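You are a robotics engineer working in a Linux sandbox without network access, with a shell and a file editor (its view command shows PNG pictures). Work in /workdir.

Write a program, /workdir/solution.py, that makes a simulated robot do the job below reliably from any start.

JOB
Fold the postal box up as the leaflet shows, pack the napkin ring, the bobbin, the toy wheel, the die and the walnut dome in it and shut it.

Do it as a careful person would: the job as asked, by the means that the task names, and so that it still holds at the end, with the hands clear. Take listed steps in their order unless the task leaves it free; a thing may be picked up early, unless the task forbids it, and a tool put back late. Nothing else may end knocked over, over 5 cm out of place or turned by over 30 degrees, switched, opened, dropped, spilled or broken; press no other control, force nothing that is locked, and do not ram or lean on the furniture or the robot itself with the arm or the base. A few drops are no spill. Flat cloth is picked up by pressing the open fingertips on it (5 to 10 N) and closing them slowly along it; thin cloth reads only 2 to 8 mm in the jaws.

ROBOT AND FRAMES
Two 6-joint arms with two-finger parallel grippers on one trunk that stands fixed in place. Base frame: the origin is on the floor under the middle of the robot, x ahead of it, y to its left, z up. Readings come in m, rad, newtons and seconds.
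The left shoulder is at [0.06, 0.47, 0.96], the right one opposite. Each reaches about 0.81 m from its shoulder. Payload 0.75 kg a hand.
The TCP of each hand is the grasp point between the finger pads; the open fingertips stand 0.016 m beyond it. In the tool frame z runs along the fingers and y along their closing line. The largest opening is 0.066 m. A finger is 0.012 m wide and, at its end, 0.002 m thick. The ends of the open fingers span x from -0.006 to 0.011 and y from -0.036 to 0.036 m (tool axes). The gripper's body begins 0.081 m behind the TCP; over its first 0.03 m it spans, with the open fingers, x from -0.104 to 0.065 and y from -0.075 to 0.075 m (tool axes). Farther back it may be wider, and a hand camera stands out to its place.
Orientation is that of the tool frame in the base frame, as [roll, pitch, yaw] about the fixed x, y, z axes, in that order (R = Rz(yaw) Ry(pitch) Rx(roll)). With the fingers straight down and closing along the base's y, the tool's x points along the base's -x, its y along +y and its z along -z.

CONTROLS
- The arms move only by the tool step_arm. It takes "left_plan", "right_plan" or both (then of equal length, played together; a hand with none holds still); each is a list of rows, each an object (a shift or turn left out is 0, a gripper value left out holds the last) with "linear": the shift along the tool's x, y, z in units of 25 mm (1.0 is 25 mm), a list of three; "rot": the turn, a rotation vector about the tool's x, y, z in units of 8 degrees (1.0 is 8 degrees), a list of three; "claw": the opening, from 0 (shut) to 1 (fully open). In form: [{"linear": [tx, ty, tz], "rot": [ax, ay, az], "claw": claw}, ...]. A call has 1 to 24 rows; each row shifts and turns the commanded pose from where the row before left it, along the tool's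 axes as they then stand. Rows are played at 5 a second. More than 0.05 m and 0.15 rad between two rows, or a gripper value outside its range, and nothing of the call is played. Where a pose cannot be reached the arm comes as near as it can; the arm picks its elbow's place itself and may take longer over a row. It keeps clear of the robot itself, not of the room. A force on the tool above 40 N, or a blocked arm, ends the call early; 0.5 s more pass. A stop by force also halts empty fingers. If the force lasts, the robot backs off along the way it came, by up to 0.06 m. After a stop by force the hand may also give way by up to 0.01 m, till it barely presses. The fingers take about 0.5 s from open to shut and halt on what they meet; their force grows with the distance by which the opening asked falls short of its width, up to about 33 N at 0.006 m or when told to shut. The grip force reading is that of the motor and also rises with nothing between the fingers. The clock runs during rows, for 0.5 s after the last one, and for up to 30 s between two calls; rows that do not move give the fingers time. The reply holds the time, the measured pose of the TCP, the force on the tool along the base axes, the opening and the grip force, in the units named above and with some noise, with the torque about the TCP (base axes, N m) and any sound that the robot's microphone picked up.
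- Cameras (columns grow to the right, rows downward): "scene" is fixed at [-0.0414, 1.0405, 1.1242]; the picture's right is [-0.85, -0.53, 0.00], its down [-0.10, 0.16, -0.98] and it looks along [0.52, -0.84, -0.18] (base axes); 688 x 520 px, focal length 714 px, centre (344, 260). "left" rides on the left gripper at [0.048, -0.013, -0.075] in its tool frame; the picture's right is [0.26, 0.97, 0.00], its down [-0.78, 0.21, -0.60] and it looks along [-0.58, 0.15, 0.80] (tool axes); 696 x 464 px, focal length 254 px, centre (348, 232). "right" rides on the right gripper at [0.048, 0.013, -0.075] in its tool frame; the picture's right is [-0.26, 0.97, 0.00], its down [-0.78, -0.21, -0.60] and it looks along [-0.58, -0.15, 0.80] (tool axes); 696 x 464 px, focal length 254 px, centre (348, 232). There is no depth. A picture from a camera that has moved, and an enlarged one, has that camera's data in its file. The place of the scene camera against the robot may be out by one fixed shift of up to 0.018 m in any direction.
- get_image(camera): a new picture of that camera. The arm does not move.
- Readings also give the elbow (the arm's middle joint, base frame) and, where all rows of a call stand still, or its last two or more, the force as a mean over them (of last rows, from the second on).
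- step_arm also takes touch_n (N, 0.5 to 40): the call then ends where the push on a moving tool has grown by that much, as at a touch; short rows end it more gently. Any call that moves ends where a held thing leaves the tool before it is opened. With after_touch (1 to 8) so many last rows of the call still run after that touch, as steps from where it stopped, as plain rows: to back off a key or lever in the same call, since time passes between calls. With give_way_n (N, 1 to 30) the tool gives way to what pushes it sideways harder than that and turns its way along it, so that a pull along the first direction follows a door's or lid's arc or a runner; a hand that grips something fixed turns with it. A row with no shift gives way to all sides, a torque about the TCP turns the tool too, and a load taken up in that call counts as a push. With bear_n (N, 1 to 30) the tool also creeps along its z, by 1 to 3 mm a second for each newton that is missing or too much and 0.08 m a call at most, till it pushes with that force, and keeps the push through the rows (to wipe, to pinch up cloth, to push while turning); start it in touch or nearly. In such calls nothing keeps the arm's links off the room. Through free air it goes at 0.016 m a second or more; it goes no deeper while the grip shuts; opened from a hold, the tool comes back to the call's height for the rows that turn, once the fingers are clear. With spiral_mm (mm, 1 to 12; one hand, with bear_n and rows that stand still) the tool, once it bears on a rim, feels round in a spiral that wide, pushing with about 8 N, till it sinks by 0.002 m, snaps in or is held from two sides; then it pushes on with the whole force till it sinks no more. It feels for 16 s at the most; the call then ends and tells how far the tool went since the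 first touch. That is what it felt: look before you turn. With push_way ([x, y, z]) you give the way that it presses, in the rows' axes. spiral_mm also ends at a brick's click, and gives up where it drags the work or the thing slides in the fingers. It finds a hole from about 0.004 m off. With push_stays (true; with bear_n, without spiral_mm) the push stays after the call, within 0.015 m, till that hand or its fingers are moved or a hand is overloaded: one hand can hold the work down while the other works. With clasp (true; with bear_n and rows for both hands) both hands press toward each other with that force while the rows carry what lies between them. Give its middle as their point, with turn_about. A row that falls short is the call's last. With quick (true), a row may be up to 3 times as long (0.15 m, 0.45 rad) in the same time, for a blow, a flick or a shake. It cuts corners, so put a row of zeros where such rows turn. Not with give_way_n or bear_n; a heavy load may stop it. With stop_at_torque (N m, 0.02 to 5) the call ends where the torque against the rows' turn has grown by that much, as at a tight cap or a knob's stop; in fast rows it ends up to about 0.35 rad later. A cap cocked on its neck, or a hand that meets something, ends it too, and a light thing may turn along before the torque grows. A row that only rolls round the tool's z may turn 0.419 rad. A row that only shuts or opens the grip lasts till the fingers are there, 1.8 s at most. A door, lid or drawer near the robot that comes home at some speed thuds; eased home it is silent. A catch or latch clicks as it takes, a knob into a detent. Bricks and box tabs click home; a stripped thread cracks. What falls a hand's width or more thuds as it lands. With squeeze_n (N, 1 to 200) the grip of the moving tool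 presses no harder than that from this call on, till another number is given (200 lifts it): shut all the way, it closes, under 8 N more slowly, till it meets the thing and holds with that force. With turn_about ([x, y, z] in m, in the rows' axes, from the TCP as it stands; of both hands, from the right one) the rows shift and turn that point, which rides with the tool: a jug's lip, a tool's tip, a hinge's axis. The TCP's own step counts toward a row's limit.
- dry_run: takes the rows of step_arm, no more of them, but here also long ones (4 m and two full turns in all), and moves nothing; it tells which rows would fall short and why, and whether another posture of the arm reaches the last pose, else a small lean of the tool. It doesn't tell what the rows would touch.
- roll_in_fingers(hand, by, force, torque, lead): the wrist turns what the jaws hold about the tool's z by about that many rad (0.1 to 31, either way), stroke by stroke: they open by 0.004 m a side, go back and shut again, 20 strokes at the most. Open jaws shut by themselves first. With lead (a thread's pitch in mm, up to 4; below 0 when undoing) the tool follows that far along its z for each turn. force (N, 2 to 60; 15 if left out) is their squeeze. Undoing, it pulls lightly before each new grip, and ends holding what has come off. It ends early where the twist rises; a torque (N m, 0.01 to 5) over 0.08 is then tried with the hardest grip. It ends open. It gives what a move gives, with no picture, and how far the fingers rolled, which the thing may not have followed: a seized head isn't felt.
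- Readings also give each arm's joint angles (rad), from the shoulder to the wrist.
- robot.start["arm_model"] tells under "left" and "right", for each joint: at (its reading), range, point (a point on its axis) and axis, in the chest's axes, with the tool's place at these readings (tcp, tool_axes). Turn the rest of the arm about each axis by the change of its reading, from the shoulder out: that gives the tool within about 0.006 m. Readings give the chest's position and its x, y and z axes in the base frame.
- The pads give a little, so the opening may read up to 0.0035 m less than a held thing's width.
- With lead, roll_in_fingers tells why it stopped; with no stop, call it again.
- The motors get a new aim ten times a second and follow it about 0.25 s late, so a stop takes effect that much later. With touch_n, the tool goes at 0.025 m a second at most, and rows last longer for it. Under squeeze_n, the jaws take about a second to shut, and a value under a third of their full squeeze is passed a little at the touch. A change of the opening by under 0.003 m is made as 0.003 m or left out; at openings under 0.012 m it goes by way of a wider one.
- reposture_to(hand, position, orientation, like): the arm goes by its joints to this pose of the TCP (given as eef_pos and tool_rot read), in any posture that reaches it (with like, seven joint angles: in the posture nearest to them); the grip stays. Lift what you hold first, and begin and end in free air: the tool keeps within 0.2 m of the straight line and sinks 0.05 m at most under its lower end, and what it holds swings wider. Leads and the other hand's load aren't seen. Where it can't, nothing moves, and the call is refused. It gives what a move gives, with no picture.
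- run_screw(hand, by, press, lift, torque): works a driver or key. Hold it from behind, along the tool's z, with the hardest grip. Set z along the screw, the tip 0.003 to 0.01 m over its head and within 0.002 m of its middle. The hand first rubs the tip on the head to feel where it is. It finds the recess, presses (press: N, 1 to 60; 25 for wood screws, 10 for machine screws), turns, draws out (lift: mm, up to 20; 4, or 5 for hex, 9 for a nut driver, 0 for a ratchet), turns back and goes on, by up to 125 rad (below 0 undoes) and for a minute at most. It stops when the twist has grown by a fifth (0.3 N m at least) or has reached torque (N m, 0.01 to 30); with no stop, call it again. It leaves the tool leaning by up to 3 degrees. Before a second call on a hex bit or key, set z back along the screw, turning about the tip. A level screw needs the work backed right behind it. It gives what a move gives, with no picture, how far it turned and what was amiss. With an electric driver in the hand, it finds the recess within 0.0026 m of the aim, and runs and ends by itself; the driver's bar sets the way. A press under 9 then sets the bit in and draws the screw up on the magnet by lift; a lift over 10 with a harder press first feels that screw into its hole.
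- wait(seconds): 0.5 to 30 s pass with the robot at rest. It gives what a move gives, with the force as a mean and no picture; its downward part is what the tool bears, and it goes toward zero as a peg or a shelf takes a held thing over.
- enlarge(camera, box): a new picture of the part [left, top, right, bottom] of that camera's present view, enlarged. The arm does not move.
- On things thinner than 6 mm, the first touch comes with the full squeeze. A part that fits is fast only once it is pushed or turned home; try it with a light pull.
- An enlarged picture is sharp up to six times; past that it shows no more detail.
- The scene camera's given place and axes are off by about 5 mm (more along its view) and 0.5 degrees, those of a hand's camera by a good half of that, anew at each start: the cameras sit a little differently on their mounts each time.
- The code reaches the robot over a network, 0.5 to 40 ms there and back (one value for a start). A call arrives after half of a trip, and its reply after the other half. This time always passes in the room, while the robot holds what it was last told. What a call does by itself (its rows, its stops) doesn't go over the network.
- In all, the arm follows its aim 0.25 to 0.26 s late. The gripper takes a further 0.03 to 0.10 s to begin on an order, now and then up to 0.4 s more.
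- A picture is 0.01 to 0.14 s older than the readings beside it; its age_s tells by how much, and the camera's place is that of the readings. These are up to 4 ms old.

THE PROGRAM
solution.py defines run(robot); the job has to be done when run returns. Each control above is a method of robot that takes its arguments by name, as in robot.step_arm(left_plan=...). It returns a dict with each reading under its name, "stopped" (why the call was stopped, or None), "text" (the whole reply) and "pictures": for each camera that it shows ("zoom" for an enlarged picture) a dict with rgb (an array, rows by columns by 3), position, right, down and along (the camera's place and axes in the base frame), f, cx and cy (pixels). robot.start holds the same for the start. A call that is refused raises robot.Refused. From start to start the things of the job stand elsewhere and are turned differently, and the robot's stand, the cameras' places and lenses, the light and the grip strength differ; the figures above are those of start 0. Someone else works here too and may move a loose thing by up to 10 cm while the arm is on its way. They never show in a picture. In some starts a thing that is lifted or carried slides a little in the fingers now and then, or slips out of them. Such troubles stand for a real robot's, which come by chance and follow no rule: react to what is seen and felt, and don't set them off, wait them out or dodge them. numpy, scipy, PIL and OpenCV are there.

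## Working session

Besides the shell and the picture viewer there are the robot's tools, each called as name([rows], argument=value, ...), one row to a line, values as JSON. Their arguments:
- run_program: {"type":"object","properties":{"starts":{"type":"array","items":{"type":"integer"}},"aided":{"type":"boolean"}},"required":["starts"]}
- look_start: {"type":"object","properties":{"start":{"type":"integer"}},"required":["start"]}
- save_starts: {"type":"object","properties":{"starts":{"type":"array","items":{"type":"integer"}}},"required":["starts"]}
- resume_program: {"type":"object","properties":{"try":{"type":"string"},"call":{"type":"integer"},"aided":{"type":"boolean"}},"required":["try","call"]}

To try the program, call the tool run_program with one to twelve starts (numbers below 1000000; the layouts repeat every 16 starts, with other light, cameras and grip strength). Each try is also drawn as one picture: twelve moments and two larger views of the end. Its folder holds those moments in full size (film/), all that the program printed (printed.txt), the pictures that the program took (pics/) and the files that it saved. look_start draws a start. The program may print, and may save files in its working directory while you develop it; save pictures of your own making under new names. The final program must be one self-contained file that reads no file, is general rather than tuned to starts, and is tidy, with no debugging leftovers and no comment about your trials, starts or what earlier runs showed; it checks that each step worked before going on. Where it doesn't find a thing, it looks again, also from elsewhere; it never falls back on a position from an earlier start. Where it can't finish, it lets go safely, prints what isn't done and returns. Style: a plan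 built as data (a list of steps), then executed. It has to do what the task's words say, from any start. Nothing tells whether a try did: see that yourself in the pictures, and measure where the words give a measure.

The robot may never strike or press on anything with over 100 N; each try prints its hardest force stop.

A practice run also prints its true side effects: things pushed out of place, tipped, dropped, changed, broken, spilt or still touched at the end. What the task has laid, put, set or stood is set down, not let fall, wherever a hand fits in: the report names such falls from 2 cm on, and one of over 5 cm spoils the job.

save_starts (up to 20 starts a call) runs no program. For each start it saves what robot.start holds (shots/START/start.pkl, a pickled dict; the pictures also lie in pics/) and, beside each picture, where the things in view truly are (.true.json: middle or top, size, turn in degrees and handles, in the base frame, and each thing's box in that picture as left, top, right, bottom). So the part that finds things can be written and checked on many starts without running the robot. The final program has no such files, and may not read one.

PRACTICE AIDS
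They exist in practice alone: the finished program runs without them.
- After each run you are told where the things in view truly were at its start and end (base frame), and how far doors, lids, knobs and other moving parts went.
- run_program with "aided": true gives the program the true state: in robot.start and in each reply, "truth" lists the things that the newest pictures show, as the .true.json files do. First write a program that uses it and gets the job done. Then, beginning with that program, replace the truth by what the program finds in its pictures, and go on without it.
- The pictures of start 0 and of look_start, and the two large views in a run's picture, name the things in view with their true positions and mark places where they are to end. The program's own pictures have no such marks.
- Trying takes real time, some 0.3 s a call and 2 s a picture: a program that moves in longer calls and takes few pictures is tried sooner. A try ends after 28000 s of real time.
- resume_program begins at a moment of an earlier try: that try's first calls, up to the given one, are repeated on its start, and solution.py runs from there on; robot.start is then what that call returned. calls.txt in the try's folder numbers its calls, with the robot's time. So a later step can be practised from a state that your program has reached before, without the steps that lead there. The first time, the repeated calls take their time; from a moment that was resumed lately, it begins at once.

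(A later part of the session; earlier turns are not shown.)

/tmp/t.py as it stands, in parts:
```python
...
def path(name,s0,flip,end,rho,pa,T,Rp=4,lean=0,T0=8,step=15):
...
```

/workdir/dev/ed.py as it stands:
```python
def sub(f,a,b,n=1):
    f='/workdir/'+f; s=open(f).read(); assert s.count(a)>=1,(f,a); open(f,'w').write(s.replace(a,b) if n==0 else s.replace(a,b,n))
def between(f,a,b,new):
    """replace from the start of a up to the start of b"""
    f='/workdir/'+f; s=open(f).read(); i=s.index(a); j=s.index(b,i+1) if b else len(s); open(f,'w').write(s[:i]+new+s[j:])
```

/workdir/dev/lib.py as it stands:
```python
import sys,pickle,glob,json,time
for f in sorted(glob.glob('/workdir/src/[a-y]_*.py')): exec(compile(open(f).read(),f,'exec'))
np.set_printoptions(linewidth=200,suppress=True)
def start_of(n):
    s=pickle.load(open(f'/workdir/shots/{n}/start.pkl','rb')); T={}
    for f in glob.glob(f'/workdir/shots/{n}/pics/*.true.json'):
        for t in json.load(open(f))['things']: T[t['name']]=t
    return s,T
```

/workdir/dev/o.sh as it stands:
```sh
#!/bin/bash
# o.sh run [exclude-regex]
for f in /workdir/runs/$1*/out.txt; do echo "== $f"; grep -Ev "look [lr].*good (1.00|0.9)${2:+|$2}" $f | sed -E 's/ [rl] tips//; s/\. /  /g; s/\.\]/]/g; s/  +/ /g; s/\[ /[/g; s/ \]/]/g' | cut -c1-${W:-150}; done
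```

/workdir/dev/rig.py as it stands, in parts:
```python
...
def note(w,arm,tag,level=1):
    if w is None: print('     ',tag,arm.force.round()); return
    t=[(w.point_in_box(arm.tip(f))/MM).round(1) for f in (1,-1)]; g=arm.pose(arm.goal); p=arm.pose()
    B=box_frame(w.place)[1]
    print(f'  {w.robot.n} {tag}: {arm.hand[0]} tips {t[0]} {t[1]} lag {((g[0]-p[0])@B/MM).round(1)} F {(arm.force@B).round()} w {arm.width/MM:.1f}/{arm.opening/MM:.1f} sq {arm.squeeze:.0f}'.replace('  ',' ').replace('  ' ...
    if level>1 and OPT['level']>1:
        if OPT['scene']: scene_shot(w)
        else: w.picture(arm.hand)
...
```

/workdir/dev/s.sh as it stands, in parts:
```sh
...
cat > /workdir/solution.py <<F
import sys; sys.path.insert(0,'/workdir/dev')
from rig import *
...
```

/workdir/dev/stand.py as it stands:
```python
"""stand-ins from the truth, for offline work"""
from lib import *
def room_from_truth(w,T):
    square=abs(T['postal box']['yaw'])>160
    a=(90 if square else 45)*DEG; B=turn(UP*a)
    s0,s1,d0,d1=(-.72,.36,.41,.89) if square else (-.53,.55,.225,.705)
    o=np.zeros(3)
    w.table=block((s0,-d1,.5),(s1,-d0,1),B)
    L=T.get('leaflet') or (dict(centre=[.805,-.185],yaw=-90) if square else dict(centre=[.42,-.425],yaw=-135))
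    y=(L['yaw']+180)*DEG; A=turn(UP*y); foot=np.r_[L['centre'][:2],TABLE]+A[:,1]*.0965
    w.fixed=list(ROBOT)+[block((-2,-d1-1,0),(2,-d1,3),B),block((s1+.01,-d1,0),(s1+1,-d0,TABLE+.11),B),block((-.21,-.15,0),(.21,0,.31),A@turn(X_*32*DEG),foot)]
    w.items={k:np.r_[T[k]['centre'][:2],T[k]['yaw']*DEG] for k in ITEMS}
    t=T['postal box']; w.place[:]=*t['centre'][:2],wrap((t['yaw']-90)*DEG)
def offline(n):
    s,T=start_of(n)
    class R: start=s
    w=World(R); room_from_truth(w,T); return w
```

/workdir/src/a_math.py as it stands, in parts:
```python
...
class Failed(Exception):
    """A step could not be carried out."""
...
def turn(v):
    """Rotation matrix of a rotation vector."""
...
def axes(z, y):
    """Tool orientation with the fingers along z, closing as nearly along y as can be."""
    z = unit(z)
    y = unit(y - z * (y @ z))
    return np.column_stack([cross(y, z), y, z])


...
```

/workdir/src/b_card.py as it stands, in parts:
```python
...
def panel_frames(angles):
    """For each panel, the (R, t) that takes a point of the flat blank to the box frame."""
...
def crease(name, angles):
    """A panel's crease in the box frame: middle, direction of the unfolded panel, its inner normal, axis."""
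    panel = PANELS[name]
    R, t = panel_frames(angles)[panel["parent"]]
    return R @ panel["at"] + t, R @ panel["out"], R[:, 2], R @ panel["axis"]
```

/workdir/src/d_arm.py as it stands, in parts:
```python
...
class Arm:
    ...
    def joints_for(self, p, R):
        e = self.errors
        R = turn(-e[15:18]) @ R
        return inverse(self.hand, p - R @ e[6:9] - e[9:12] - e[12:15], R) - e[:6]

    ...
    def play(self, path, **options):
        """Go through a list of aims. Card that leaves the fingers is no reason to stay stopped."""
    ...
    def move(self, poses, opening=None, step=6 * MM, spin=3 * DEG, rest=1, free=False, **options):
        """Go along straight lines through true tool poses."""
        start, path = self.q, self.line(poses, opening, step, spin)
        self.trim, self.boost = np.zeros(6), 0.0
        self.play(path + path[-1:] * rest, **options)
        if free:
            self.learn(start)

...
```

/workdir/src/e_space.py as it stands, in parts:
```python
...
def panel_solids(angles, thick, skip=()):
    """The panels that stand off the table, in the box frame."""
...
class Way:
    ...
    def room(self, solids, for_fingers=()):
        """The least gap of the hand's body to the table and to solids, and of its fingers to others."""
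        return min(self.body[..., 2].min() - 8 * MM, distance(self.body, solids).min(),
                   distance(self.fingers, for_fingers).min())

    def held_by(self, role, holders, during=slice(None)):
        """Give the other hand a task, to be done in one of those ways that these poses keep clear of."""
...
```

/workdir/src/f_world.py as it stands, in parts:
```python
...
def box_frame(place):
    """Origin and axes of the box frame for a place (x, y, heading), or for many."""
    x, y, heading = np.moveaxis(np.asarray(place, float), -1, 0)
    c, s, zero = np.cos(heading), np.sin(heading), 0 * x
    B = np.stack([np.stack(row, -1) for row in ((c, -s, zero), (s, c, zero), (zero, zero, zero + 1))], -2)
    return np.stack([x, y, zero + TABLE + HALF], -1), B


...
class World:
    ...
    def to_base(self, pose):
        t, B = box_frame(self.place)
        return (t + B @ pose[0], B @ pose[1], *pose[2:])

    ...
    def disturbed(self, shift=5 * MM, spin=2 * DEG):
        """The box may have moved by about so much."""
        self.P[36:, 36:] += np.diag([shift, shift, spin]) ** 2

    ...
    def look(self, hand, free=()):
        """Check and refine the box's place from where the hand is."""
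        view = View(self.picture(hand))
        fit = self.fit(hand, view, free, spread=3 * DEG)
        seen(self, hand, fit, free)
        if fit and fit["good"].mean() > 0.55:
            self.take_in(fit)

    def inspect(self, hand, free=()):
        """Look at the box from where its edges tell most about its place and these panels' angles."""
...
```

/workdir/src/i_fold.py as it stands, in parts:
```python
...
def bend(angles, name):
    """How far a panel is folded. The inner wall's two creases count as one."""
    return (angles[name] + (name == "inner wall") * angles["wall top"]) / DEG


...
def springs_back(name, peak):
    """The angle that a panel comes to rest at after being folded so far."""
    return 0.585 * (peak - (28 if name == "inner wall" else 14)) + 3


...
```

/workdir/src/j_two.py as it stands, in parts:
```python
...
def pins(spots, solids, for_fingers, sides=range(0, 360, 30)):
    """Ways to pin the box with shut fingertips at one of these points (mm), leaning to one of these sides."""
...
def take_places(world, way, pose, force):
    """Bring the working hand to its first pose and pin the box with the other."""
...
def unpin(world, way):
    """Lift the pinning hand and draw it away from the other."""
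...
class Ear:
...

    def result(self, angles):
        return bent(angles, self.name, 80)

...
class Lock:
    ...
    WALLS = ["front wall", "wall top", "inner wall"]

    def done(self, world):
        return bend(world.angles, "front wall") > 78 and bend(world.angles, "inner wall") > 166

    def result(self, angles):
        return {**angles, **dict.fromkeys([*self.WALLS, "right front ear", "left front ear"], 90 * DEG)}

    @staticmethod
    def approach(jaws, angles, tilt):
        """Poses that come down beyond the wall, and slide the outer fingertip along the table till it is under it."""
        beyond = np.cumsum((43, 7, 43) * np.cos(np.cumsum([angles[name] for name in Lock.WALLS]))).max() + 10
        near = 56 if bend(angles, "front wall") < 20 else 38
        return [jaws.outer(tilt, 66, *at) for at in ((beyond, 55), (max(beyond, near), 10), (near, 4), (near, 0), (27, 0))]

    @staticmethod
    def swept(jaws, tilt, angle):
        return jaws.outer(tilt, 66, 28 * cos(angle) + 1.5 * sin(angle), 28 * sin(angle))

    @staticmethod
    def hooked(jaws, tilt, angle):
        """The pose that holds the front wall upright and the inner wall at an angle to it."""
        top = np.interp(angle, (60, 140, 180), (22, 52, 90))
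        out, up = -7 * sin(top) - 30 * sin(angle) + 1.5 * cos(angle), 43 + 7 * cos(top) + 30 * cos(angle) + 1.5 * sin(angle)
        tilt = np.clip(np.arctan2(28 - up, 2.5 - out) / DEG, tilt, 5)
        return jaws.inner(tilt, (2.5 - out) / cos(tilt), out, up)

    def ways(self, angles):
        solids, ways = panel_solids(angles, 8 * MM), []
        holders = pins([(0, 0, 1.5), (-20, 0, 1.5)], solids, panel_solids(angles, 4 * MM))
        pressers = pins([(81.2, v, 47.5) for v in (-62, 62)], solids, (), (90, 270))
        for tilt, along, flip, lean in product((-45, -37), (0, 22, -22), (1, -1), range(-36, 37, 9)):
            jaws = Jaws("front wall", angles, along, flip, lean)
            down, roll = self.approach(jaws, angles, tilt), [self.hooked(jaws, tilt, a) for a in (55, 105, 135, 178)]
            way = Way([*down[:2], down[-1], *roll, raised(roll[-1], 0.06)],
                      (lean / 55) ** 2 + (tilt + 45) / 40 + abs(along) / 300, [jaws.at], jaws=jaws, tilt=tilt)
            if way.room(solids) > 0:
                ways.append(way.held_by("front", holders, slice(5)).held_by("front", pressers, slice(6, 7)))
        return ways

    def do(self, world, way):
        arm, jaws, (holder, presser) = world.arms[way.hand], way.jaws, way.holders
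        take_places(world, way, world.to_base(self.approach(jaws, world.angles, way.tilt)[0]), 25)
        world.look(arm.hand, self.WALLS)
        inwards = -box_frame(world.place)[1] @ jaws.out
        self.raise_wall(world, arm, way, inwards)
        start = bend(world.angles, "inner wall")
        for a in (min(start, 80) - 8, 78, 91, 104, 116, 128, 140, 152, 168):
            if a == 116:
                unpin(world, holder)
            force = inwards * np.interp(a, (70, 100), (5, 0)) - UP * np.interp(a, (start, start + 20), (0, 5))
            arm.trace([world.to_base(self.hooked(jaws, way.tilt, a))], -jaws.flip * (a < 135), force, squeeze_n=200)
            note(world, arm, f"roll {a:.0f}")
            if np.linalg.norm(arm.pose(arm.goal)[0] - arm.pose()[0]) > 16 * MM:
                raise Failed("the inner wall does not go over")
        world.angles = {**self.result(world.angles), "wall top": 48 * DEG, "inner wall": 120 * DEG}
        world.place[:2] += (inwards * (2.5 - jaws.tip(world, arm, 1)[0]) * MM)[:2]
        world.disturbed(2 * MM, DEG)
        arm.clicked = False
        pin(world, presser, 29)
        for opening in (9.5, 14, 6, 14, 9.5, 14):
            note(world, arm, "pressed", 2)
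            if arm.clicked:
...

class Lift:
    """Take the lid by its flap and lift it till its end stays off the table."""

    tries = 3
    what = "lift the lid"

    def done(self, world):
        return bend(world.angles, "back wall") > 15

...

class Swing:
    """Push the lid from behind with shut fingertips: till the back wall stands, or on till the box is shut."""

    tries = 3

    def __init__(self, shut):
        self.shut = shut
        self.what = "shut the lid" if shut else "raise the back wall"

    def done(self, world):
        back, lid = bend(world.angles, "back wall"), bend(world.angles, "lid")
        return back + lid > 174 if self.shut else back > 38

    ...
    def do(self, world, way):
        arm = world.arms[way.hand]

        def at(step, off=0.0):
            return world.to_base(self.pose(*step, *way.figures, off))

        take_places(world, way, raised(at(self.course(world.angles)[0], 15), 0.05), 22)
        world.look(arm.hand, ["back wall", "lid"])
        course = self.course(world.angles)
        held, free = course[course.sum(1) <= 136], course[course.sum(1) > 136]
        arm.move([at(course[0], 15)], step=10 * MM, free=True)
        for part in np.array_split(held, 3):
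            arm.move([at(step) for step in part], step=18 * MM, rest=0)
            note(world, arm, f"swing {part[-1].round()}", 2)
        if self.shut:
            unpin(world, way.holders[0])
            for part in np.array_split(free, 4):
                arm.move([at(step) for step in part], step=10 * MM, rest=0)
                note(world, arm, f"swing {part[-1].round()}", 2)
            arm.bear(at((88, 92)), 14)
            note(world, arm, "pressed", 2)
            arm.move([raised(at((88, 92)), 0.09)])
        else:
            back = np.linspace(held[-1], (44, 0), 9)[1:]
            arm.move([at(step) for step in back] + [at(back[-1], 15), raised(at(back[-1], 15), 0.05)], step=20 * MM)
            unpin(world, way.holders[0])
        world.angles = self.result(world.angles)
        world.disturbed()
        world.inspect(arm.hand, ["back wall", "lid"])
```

```bash
cd /workdir; cat > /tmp/e.py <<'E'
import sys; sys.path.insert(0,'/workdir/dev')
from ed import *
between('src/j_two.py','class Lift','    def result','''def lid_height(angles):
    """How high the lid's end is, mm."""
    return crease("lid flap", angles)[0][2] / MM


class Lift:
    """Take the lid by its flap and lift it, pulled taut, till its end stays off the table."""

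    tries = 3
    what = "lift the lid"

    def done(self, world):
        return lid_height(world.angles) > 50

''')
between('src/j_two.py','''    @staticmethod
    def pose(angles, back, along''','class Swing','''    @staticmethod
    def pose(angles, back, along, flip, lean, out=15.0, opening=0.0):
        """The hold on the flap: as the lid lies, or with the lid straight and the back wall at an angle."""
        E, t = panel_frames(angles if back is None else {**angles, "back wall": back * DEG, "lid": 0.0})["lid flap"]
        R = axes(E[:, 0], flip * E[:, 2]) @ turn(Y_ * lean * DEG)
        return E @ (-292.4 - out, along, 0) * MM + t - R @ TIP, R, opening * MM

    def ways(self, angles):
        solids = panel_solids(angles, 8 * MM)
        holders, ways = pins([(-25, 0, 1.5), (0, 0, 1.5)], solids, panel_solids(angles, 4 * MM)), []
        for top, along, flip, lean in product((54, 46), (0, 25, -25), (1, -1), (0, 12, -12, 24, -24)):
            grip = along, flip, lean
            way = Way([self.pose(angles, None, *grip, 65, 30), *(self.pose(angles, b, *grip) for b in (None, 25, top)),
                       self.pose(angles, 22, *grip, 65, 30)],
                      (lean / 45) ** 2 + abs(along) / 200 + (54 - top) / 30, [(-0.08, 0, 0)], grip=grip, top=top)
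            if way.room(solids) > 0:
                ways.append(way.held_by("back", holders))
        return ways

    def do(self, world, way):
        arm = world.arms[way.hand]

        def at(back, *more):
            return world.to_base(self.pose(world.angles, back, *way.grip, *more))

        take_places(world, way, at(None, 65, 30), 25)
        world.look(arm.hand, ["lid flap"])
        arm.move([at(None, 42, 30)], free=True)
        arm.move([at(None, 15, 30)], free=True)
        arm.grip(0, squeeze_n=200)
        note(world, arm, "grip", 2)
        if not 0.8 * MM < arm.width < 4.5 * MM:
            raise Failed("the flap is not in the fingers")
        rest, B = springs_back("back wall", way.top - 8), box_frame(world.place)[1]
        up = np.linspace(np.arcsin(lid_height(world.angles) / 206) / DEG, way.top, 16)[1:]
        for part, pull in ((up[:9], 7), (up[9:], 7), (np.linspace(way.top, rest, 7)[1:], 0)):
            arm.play([(arm.joints_for(*at(back)[:2]), 0.0, 0, 0, B @ (-cos(back), 0, sin(back)) * pull) for back in part])
            note(world, arm, f"lid {part[-1]:.0f}", 2)
        arm.grip(30 * MM)
        arm.move([at(rest, 65, 30)], step=12 * MM)
        unpin(world, way.holders[0])
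        world.angles = {**world.angles, "back wall": rest * DEG}
        world.disturbed()
        world.inspect(arm.hand, ["back wall", "lid", "lid flap"])


''')
sub('src/j_two.py','''        back, lid = bend(world.angles, "back wall"), bend(world.angles, "lid")
        return back + lid > 174 if self.shut else back > 38''','''        if self.shut:
            return bend(world.angles, "back wall") + bend(world.angles, "lid") > 174
        return lid_height(world.angles) > 125''')
E
python /tmp/e.py; python -c "
import sys; sys.path.insert(0,'dev')
from rig import *"
```

```text
(no output)
```

resume_program(try="079_start3", call=558, aided=true)

```text
start 3: the program ran to its end; ended at 1790 s after 455 calls; force stops 1, the hardest at 40 N; side effects: post box lid is still touched; picture: runs/083_start3/film.png
truly, at the start (base frame, m): postal box middle [0.255, -0.203, 0.741], turned 140.0 degrees; napkin ring middle [0.468, 0.046, 0.754], turned -119.0 degrees; postal box inside top [0.254, -0.204, 0.743], turned 140.0 degrees; bobbin middle [0.523, 0.001, 0.756], turned -124.0 degrees; toy wheel middle [0.474, -0.061, 0.75], turned -117.0 degrees; die middle [0.605, -0.07, 0.755], turned -96.0 degrees; walnut dome middle [0.562, -0.12, 0.754], turned -128.0 degrees; leaflet middle [0.421, -0.423, 0.873], turned -136.0 degrees; postal box left side middle [0.334, -0.269, 0.741], turned to 0.0 degrees (shut 90.0, open 0.0); postal box left back ear middle [0.265, -0.352, 0.741], turned to 0.0 degrees (shut 90.0, open 0.0); postal box left front ear middle [0.405, -0.184, 0.741], turned to -0.0 degrees (shut 90.0, open 0.0); postal box right front ear middle [0.247, -0.052, 0.741], turned to -0.0 degrees (shut 90.0, open 0.0); postal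 box inner wall middle [0.356, -0.082, 0.741], turned to 0.0 degrees (shut 90.0, open 0.0); postal box wall top middle [0.34, -0.101, 0.741], turned to 0.0 degrees (shut 90.0, open 0.0); postal box back wall middle [0.185, -0.286, 0.741], turned to -0.0 degrees (shut 90.0, open 0.0); postal box left lid wing middle [0.189, -0.427, 0.741], turned to 0.0 degrees (shut 90.0, open 0.0)
truly, at the end (base frame, m): postal box middle [0.45, -0.087, 0.741], turned 150.0 degrees; napkin ring middle [0.458, -0.132, 0.757], turned 171.0 degrees; postal box inside top [0.449, -0.088, 0.743], turned 150.0 degrees; bobbin middle [0.456, -0.081, 0.759], turned 112.0 degrees; toy wheel middle [0.406, -0.097, 0.753], turned -121.0 degrees; die middle [0.489, -0.064, 0.758], turned -79.0 degrees; walnut dome middle [0.439, -0.036, 0.757], turned -45.0 degrees; postal box lid middle [0.419, -0.139, 0.847], turned to 61.7 degrees (shut 90.0, open 0.0); postal box lid flap middle [0.449, -0.088, 0.904], turned to 94.5 degrees (shut 90.0, open 0.0); postal box left lid wing middle [0.493, -0.164, 0.84], turned to 93.0 degrees (shut 90.0, open 0.0); postal box right lid wing middle [0.361, -0.088, 0.84], turned to 92.8 degrees (shut 90.0, open 0.0); postal box wall top middle [0.491, -0.015, 0.785], turned to 80.2 degrees (shut 90.0, open 0.0); postal box left back ear middle [0.457, -0.188, 0.763], turned to 87.3 degrees (shut 90.0, open 0.0); postal box back wall middle [0.401, -0.17, 0.761], turned to 62.4 degrees (shut 90.0, open 0.0); postal box front wall middle [0.493, -0.012, 0.763], turned to 89.4 degrees (shut 90.0, open 0.0); postal box left side middle [0.52, -0.128, 0.763], turned to 89.4 degrees (shut 90.0, open 0.0)
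truly, parts that move: postal box left side turns from 90 (shut) to 0 (open) degrees: 0 at the start, 0 to 89.4 on the way, 89.4 at the end; postal box left back ear turns from 90 (shut) to 0 (open) degrees: 0 at the start, 0 to 88.1 on the way, 87.3 at the end; postal box left front ear turns from 90 (shut) to 0 (open) degrees: -0 at the start, -0 to 90.7 on the way, 89.5 at the end; postal box right front ear turns from 90 (shut) to 0 (open) degrees: -0 at the start, -0 to 90.8 on the way, 89.5 at the end; postal box inner wall turns from 90 (shut) to 0 (open) degrees: 0 at the start, 0 to 98.7 on the way, 98.7 at the end; postal box wall top turns from 90 (shut) to 0 (open) degrees: 0 at the start, 0 to 80.8 on the way, 80.2 at the end; postal box back wall turns from 90 (shut) to 0 (open) degrees: -0 at the start, -0.6 to 72.9 on the way, 62.4 at the end; postal box left lid wing turns from 90 (shut) to 0 (open) degrees: 0 at the start, 0 to 172 on the way, 93 at the end
```

```bash
cd /workdir; W=170 dev/o.sh 083 'drag|roll|pry|touch|down' | awk '/\[19\]/{f=1} f||/MARK| T /'
```

```text
MARK 558 0s 0s [13] fold the right lid wing to 50 degrees
 T 576 {napkin ring: (0.544, 0.151, 0.754, 0)}
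 T 589 {box: (0.465, -0.002, 44.0, 0)}
 T 607 {right lid wing: 11, left lid wing: 1}
 T 618 {box: (0.486, 0.011, 44.0, 0)}
 T 639 {right lid wing: 41, box: (0.495, 0.004, 46.0, 0)}
 T 658 {right lid wing: 94}
MARK 658 1202s 110s [14] fold the right lid wing to 88 degrees
MARK 658 1202s 110s [15] fold the left lid wing to 50 degrees
 T 679 {left lid wing: 36, lid flap: 1, box: (0.493, 0.007, 46.0, 0)}
 T 699 {left lid wing: 95}
MARK 699 1275s 152s [16] fold the left lid wing to 88 degrees
MARK 699 1275s 152s [17] fold the lid flap to 50 degrees
 T 724 {wall top: 80, box: (0.499, 0.014, 45.0, 0)}
 T 726 {lid flap: 42}
 T 742 {lid flap: 95}
MARK 742 1348s 197s [18] fold the lid flap to 94 degrees
MARK 742 1348s 198s [19] lift the lid
 route from [0.359 0.352] 44 -> [0.23 0.361] 56 right cost 0.46 score 0.85 {'grip': (-25, 1, -12), 'top': 46} 
 745 look r n 50 good 0.88 dx [-0 -0.1 -0] err [2.2 -11] -1.0 
 T 755 {box: (0.425, -0.079, 49.0, 0)}
 SYNC place
 doubt 1.1 755 look r n 82 good 0.55 dx [3.4 7.1 -0] err [3 -7.2] 0.1 
 route from [0.245 0.356] 49 -> here right cost 0.27 score 0.21 {'grip': (0, -1, 0), 'top': 46} 
 T 759 {lid flap: 94}
 759 look l n 38 good 0.50 dx [2.9 6.5 -0] err [3 -6.4] -0.1 
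 764 pin: [-25.4 -0.5 4] [-22.8 -2 4] lag [-0.9 1.3 0.1] F [-2 -6 25] w 3.0/4.0 sq 0
 765 look r n 37 good 0.32 dx [-0.1 3.5 -0] err [-6.2 3.3] 2.1 {'lid flap': (95, 94)}
 768 grip: [-296.2 -1.1 13] [-294.2 -1.1 12.8] lag [3.8 1.1 2.1] F [-5 -1 22] w 2.1/0.0 sq 33
 T 769 {lid flap: 99}
 770 lid 28: [-265.8 -1.5 109.4] [-264.3 -1.5 108.4] lag [4 1.4 -0.8] F [0 -1 -3] w 1.8/0.0 sq 33
 T 771 {lid flap: 92, lid: 10, back wall: 20}
 772 lid 46: [-221.8 -1.6 159] [-220.7 -1.6 157.6] lag [3.3 1.6 -0.8] F [-1 0 -5] w 1.8/0.0 sq 33
 T 773 {lid flap: 90, right side: 88, right back ear: 84, back wall: 38, left back ear: 84}
 774 lid 17: [-281.7 -0.4 79.7] [-280 -0.4 79] lag [2.9 0.3 -5.1] F [1 0 -1] w 1.8/0.0 sq 33
 T 775 {lid flap: 93, right back ear: 81, lid: 3, back wall: 17}
 T 780 {left back ear: 83, back wall: 9, box: (0.423, -0.076, 49.0, 0)}
 SYNC place
 doubt 8.2 780 look r n 107 good 0.40 dx [-4.4 6.4 -0] err [0.4 -1.3] 1.6 {'back wall': (8, 9), 'lid': (2, 3), 'lid flap': (93, 93)}
 route from [0.245 0.353] 49 -> here right cost 0.27 score 0.99 {'grip': (0, -1, 0), 'top': 46} 
 T 783 {lid: -2}
 783 look l n 57 good 0.67 dx [5.4 7.3 -0] err [2 -8.9] -0.4 
 788 pin: [-26.7 1.1 3.9] [-24.1 -0.4 3.9] lag [0.4 -0.4 0.2] F [-2 -6 24] w 3.0/4.0 sq 0
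 789 look r n 22 good 0.68 dx [0.3 -1.8 0.1] err [1.1 -9.4] -0.6 {'lid flap': (93, 93)}
 792 grip: [-284.6 0.7 54] [-282.9 0.7 53.5] lag [-0.7 -0.7 1] F [1 1 2] w 1.8/0.0 sq 33
 T 793 {lid flap: 96}
 794 lid 32: [-254.2 0.4 121.5] [-252.5 0.4 120.3] lag [0.9 -0.4 0.8] F [-1 2 -2] w 2.1/0.0 sq 34
 T 795 {lid flap: 91, back wall: 25, lid: 4}
 796 lid 46: [-220.1 0.6 157.5] [-218.8 0.6 155.9] lag [1.2 -0.6 1.2] F [-2 1 -4] w 2.1/0.0 sq 33
 T 797 {right back ear: 83, back wall: 35, lid: 8}
 798 lid 17: [-277 0.8 75.6] [-275.3 0.8 75] lag [-2 -0.7 -0.9] F [5 0 -2] w 1.8/0.0 sq 33
 T 799 {lid flap: 96, right back ear: 81, back wall: 13, lid: 1}
 T 804 {back wall: 10, box: (0.421, -0.072, 50.0, 0)}
 SYNC place
 doubt 9.1 804 look r n 99 good 0.27 dx [0.3 3.9 0] err [2 -2.5] 0.2 {'back wall': (11, 10), 'lid': (1, 1), 'lid flap': (96, 96)}
 route from [0.247 0.349] 50 -> here right cost 0.34 score 0.67 {'grip': (0, -1, 12), 'top': 46} 
 T 809 {lid flap: 95, lid: -1}
 809 look l n 78 good 0.69 dx [4.4 6.7 -0.7] err [1.7 -7.2] -0.7 
 815 pin: [-0.2 0.6 1.4] [0.5 1.9 0.8] lag [-0.2 -1.2 2.1] F [-0 -3 15] w 1.6/4.0 sq 0
 816 look r n 53 good 0.70 dx [0.8 -1.8 0.1] err [1.8 -8.3] -0.9 {'lid flap': (96, 95)}
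 819 grip: [-284.8 -0.1 52.1] [-283 -0.1 51.5] lag [-0.5 0.1 1.3] F [0 -0 2] w 1.8/0.0 sq 32
 T 820 {lid flap: 98, inner wall: 99}
 821 lid 32: [-255.4 1.1 120.6] [-254 1.1 119.5] lag [2.6 -1.1 0.7] F [2 -1 -5] w 1.8/0.0 sq 33
 T 822 {lid flap: 94, lid: 4, box: (0.417, -0.072, 50.0, 0)}
 823 lid 46: [-220 1.2 158.1] [-218.9 1.2 156.7] lag [1.6 -1.1 -0.1] F [-1 -1 -5] w 1.8/0.0 sq 33
 T 824 {lid: 8, right back ear: 84, back wall: 38}
 825 lid 17: [-279.4 1.7 76.9] [-277.8 1.7 76.2] lag [1 -1.7 -2.5] F [3 1 -2] w 1.8/0.0 sq 33
 T 826 {lid flap: 96, lid: 1, right back ear: 81}
 T 831 {box: (0.416, -0.069, 50.0, 0)}
 doubt 9.7 831 look r n 117 good 0.79 dx [4.4 -2.7 0.1] err [0.5 -11.3] -0.6 {'back wall': (23, 38), 'lid': (-4, 1), 'lid flap': (96, 96)}
MARK 831 1478s 287s [20] raise the back wall
MARK 831 1478s 287s [21] pack the napkin ring
 route from [0.238 0.351] 49 -> [0.15 0.361] 56 right cost 0.43 score 0.88 {} 
 T 836 {back wall: 14, lid: 0}
 836 look r n 42 good 0.64 dx [-1.3 -0.5 0.2] err [1 -10.1] -0.6 
 T 846 {left back ear: 82, right back ear: 80, back wall: 12, box: (0.358, -0.118, 67.0, 0)}
 SYNC place
 doubt 1.0 846 look r n 135 good 0.57 dx [2.1 5.1 -0.1] err [4.2 -3.7] -1.2 
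 route from [0.17 0.342] 66 -> here right cost 0.43 score 0.58 {} 
 854 took napkin ring: [305.4 -69.9 5.4] [341.9 -53.5 5.3] lag [-0.9 -0.3 1.8] F [1 3 2] w 40.0/0.0 sq 16
 860 left napkin ring: [122 -60.2 76.3] [170.7 -65.5 76.3] lag [1.8 0.6 0.8] F [1 1 -3] w 49.0/49.0 sq 0
 T 866 {napkin ring: (0.423, 0.067, 0.754, 0)}
 T 868 {napkin ring: (0.422, 0.07, 0.754, 0)}
 871 took napkin ring: [212.7 34.2 6.7] [189 1.2 6.7] lag [-0.8 -0.7 0.5] F [-1 0 1] w 40.7/0.0 sq 16
 T 875 {napkin ring: (0.375, -0.16, 0.808, 1)}
 875 look r n 45 good 0.31 dx [0.2 -0.4 0.2] err [3.9 -3.7] -1.2 
 879 left napkin ring: [-14.1 -38 81.1] [-63.8 -33 81.1] lag [0.7 -1.3 -1] F [0 -1 -2] w 49.9/49.7 sq 0
MARK 879 1577s 342s [22] pack the bobbin
 route from [0.17 0.342] 66 -> here right cost 0.24 score 0.77 {} 
 T 882 {napkin ring: (0.374, -0.163, 0.757, 0)}
 885 took bobbin: [92.2 -317.2 17.8] [68.5 -336.6 17.7] lag [-1.5 -1 0.5] F [-5 5 2] w 30.6/0.0 sq 16
 T 889 {lid: -1, bobbin: (0.355, -0.113, 0.808, 2)}
 889 look r n 86 good 0.22 dx [1 -0.5 0.1] err [3.5 -4.5] -1.3 
 893 left bobbin: [16.5 -7.2 95.4] [-22.6 -3.3 95.4] lag [-0.5 -0.3 -4.2] F [4 0 -1] w 39.3/39.6 sq 0
MARK 893 1604s 356s [23] pack the toy wheel
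 route from [0.17 0.342] 66 -> here right cost 0.00 score 0.77 {} 
 T 895 {bobbin: (0.352, -0.114, 0.759, 0)}
 898 took toy wheel: [45.6 -235.6 1.2] [8.3 -221.7 1.6] lag [1.6 -0.4 4.2] F [-7 5 1] w 39.8/0.0 sq 16
 T 901 {toy wheel: (0.321, -0.132, 0.804, 2)}
 901 look r n 66 good 0.36 dx [0 0 0.1] err [4.2 -3.7] -1.2 
 905 left toy wheel: [-14.5 30.8 78.7] [-63 35.9 78.8] lag [0.6 -0.3 -0.1] F [-0 -0 -4] w 48.8/48.8 sq 0
MARK 905 1626s 367s [24] pack the die
 route from [0.17 0.342] 66 -> here right cost 0.24 score 0.77 {} 
 T 907 {bobbin: (0.358, -0.113, 0.759, 0), toy wheel: (0.317, -0.137, 0.753, 0)}
 910 took die: [160.9 -204.6 10.6] [134.7 -217.5 10.5] lag [-0.7 1.3 -0.3] F [-4 2 2] w 29.2/0.0 sq 16
 T 913 {die: (0.402, -0.099, 0.808, 1)}
 913 look r n 48 good 0.44 dx [0.1 -0.4 0.3] err [4 -3.7] -1.2 
 917 left die: [48.5 -26 84.5] [19 -50.2 84.7] lag [1.2 0.4 -1.3] F [-0 -1 -2] w 38.2/38.2 sq 0
MARK 917 1649s 379s [25] pack the walnut dome
 route from [0.17 0.342] 66 -> here right cost 0.12 score 0.77 {} 
 T 920 {die: (0.4, -0.098, 0.758, 0)}
 923 took walnut dome: [117 -233.6 2.5] [94.3 -265.2 2.6] lag [-1.7 -0 3.2] F [-1 1 2] w 38.9/0.0 sq 16
 T 927 {walnut dome: (0.347, -0.075, 0.807, 1)}
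 927 look r n 32 good 0.50 dx [0 -0.4 -0.2] err [3.9 -3.6] -1.2 
 931 left walnut dome: [11.1 49.5 76.8] [49.9 21.8 76.5] lag [2 -0.7 2.1] F [0 1 -3] w 47.6/47.9 sq 0
MARK 931 1675s 392s [26] shut the lid
 route from [0.17 0.342] 66 -> [0.25 0.397] 56 right cost 0.07 score 1.12 {'figures': (-1, 15, 24)} 
 T 934 {walnut dome: (0.345, -0.076, 0.757, 0)}
 934 look r n 70 good 0.54 dx [0.1 -0.1 0.1] err [4.1 -3.8] -1.2 
 T 944 {back wall: 14, left lid wing: 94, box: (0.447, -0.102, 58.0, 0), napkin ring: (0.452, -0.147, 0.757, 0), bobbin: (0.451, -0.099, 0.759, 0), toy wheel: (0.402, -0.
 SYNC place
 doubt 1.0 944 look r n 119 good 0.71 dx [8.2 4.6 -0.4] err [0.9 -9.8] -1.5 
 route from [0.238 0.396] 57 -> here right cost 0.10 score 0.58 {'figures': (1, 0, 24)} 
 T 949 {lid flap: 94, lid: 0}
 949 look l n 54 good 0.52 dx [-0 -0.1 0] err [0.9 -9.8] -1.5 
 954 pin: [83.9 36 45] [82.1 35 45.9] lag [0.2 -0.5 0.9] F [-1 -4 23] w 2.3/4.0 sq 0
 T 955 {right front ear: 91, front wall: 90, left front ear: 91, right side: 89}
 955 look r n 33 good 0.79 dx [0 -0.6 -0.1] err [1 -9.9] -1.5 {'back wall': (14, 14), 'lid': (-1, 0)}
 957 swing [49 5]: [-218.2 0.5 134.5] [-218.2 -5.9 134.6] lag [3 2.4 -2] F [-6 3 2] w 6.4/6.0 sq 0
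 T 958 {right front ear: 90, lid: 14, left front ear: 90}
 959 swing [88 11]: [-76.7 -2.4 177.3] [-76.8 -8.8 177.4] lag [3.8 5.2 -2.8] F [-5 2 -0] w 6.4/6.0 sq 0
 T 960 {right front ear: 91, lid: 11, left front ear: 91}
 961 swing [88 46]: [-0.7 -3.4 143.7] [-0.9 -9.8 143.9] lag [1.4 6.1 -4.9] F [-6 1 -0] w 6.4/6.0 sq 0
 T 962 {lid: 40}
 964 swing [88 62]: [22.4 -4.8 116.5] [22.2 -11.2 116.7] lag [0.5 7.5 -5.2] F [-7 2 0] w 6.4/6.0 sq 0
 T 965 {lid: 55, right front ear: 90, front wall: 89, die: (0.487, -0.082, 0.758, 0)}
 966 swing [88 72]: [34.5 -4.3 95.2] [34.2 -10.7 95.4] lag [0.3 7 -4.8] F [-7 2 0] w 6.4/6.0 sq 0
 T 967 {lid: 66, left front ear: 90}
 968 swing [88 82]: [42.1 -5.2 73] [41.9 -11.6 73.2] lag [0.7 7.7 -5.1] F [-8 2 1] w 6.4/6.0 sq 0
 T 969 {lid: 76, bobbin: (0.453, -0.096, 0.759, 0)}
 970 swing [88 92]: [46.6 -5.1 50.1] [46.4 -11.5 50.3] lag [0.1 7.8 -5.6] F [-7 2 1] w 6.4/6.0 sq 0
 T 971 {lid: 86, lid flap: 95, box: (0.451, -0.097, 59.0, 0), napkin ring: (0.457, -0.142, 0.757, 0), bobbin: (0.457, -0.092, 0.759, 0), toy wheel: (0.406, -0.106, 0.753,
 974 pressed: [42.3 -0.6 38.5] [42.3 -6.8 38.6] lag [4 3.6 6] F [-7 -0 8] w 6.2/6.0 sq 0
 T 975 {lid: 92, lid flap: 94}
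 T 979 {lid flap: 119, lid: 72, right back ear: 82, box: (0.448, -0.095, 60.0, 0), napkin ring: (0.454, -0.141, 0.757, 0), bobbin: (0.453, -0.091, 0.759, 0), toy wheel: (
 SYNC place
 doubt 11.5 979 look r n 126 good 0.38 dx [7 3.7 0.3] err [-0.3 -11.1] -1.1 {'back wall': (14, 14), 'lid': (72, 72)}
 route from [0.25 0.384] 60 -> here right cost 0.10 score 1.21 {'figures': (1, 0, 24)} 
 T 984 {lid flap: 95, lid: 48}
 984 look l n 41 good 0.71 dx [-0.3 3.7 0] err [3.6 -1.9] -0.6 
 989 pin: [82.7 37.6 43.3] [84.6 34.2 43.3] lag [-0.5 -0.8 2.2] F [1 -1 23] w 3.9/4.0 sq 3
 T 990 {front wall: 90}
 990 look r n 47 good 0.00 dx [-0 -0 0] err [3.6 -1.9] -0.6 {'back wall': (14, 14), 'lid': (72, 48)}
 992 swing [24 76]: [-110.5 3.6 147.8] [-110.5 -1.7 147.8] lag [2.5 -1 0.6] F [-3 2 1] w 5.3/6.0 sq 0
 T 993 {back wall: 50}
 994 swing [39 82]: [-59.8 2.9 140.9] [-59.8 -2.4 141] lag [3.2 -0.4 0.6] F [-6 2 -1] w 5.3/6.0 sq 0
 T 995 {lid: 59, back wall: 61}
 996 swing [49 86]: [-28.1 2.1 131.7] [-28.2 -3.2 131.8] lag [2.5 0.3 -4.4] F [-8 1 4] w 5.3/6.0 sq 0
 T 997 {lid: 61, right lid wing: 93, back wall: 72}
 999 swing [78 98]: [36.6 1.6 51.5] [36.5 -3.5 51.6] lag [1.7 0.7 0.2] F [-8 3 1] w 5.1/6.0 sq 0
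 T 1000 {lid flap: 94, lid: 86, front wall: 89, left lid wing: 93, napkin ring: (0.455, -0.138, 0.757, 0), bobbin: (0.453, -0.088, 0.759, 0), die: (0.486, -0.073, 0.758, 
 1001 swing [88 100]: [50.3 -0 38.2] [50.2 -5.1 38.4] lag [-4.4 2.2 -12] F [-5 1 0] w 5.1/6.0 sq 0
 T 1002 {lid flap: 102, lid: 92, box: (0.452, -0.087, 59.0, 0), napkin ring: (0.46, -0.132, 0.757, 0), bobbin: (0.459, -0.082, 0.759, 0), toy wheel: (0.409, -0.097, 0.753
 1003 swing [88 96]: [47.6 1.1 39.3] [47.5 -4 39.4] lag [-1.1 1.1 -3.9] F [-2 0 -1] w 5.1/6.0 sq 0
 T 1004 {lid flap: 95}
 1005 swing [88 92]: [45.4 2.1 41.2] [45.3 -3 41.3] lag [1.1 0.1 3.3] F [-2 -1 -2] w 5.1/6.0 sq 0
 T 1006 {lid flap: 94}
 1009 pressed: [44.3 2.8 38.3] [44.2 -2.3 38.4] lag [2.1 -0.3 6.2] F [-7 3 11] w 5.1/6.0 sq 0
 T 1010 {lid flap: 96}
 T 1013 {lid: 62, lid flap: 94, left back ear: 87, back wall: 62, bobbin: (0.456, -0.081, 0.759, 0), toy wheel: (0.406, -0.097, 0.753, 0), die: (0.489, -0.064, 0.758, 0),
 SYNC place
 doubt 11.9 look: no fit
 route from [0.257 0.38] 60 -> [0.23 0.349] 56 right cost 0.07 score 1.18 {'figures': (-1, 15, 24)} 
Traceback (most recent call last):
 File "/workdir/src/m_run.py", line 35, in carry_out
 way = planner.prepare(steps)
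 File "/workdir/src/l_plan.py", line 304, in prepare
 merit = np.where(scores > ENOUGH, scores + np.arange(7), -1)[..., 1:]
 ~~~~~~~^~~~~~~~~~~~~~
ValueError: operands could not be broadcast together with shapes (0,) (7,) 
```

```bash
cd /workdir; ls runs/083_start3/s09[6-9]*.png runs/083_start3/s10*.png | tr '\n' ' '; cat dev/mont.py; python - <<'E'
import cv2,numpy as np
ims=[cv2.resize(cv2.imread(f'runs/083_start3/{n}.png'),(520,400)) for n in ('s0967','s0971','s0975','p0979','s1004','s1010')]
cv2.imwrite('/tmp/m.png',np.vstack([np.hstack(ims[:3]),np.hstack(ims[3:])]))
E
```

```text
runs/083_start3/s0960.png runs/083_start3/s0962.png runs/083_start3/s0965.png runs/083_start3/s0967.png runs/083_start3/s0969.png runs/083_start3/s0971.png runs/083_start3/s0975.png runs/083_start3/s0993.png runs/083_start3/s0995.png runs/083_start3/s0997.png runs/083_start3/s1000.png runs/083_start3/s1002.png runs/083_start3/s1004.png runs/083_start3/s1006.png runs/083_start3/s1010.png import sys,glob
from PIL import Image, ImageDraw
def mont(files,out,cols=2,scale=1.0):
    ims=[Image.open(f).convert('RGB') for f in files]
    w=int(max(i.width for i in ims)*scale); h=int(max(i.height for i in ims)*scale)
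    W=Image.new('RGB',(w*cols,h*((len(ims)+cols-1)//cols)))
    for k,(i,f) in enumerate(zip(ims,files)):
        i=i.resize((int(i.width*scale),int(i.height*scale)),Image.LANCZOS)
        ImageDraw.Draw(i).text((3,3),f.split('/')[-1],fill=(255,255,0))
        W.paste(i,((k%cols)*w,(k//cols)*h))
    W.save(out)
if __name__=='__main__':
    mont(sys.argv[4:],sys.argv[1],int(sys.argv[2]),float(sys.argv[3]))
```

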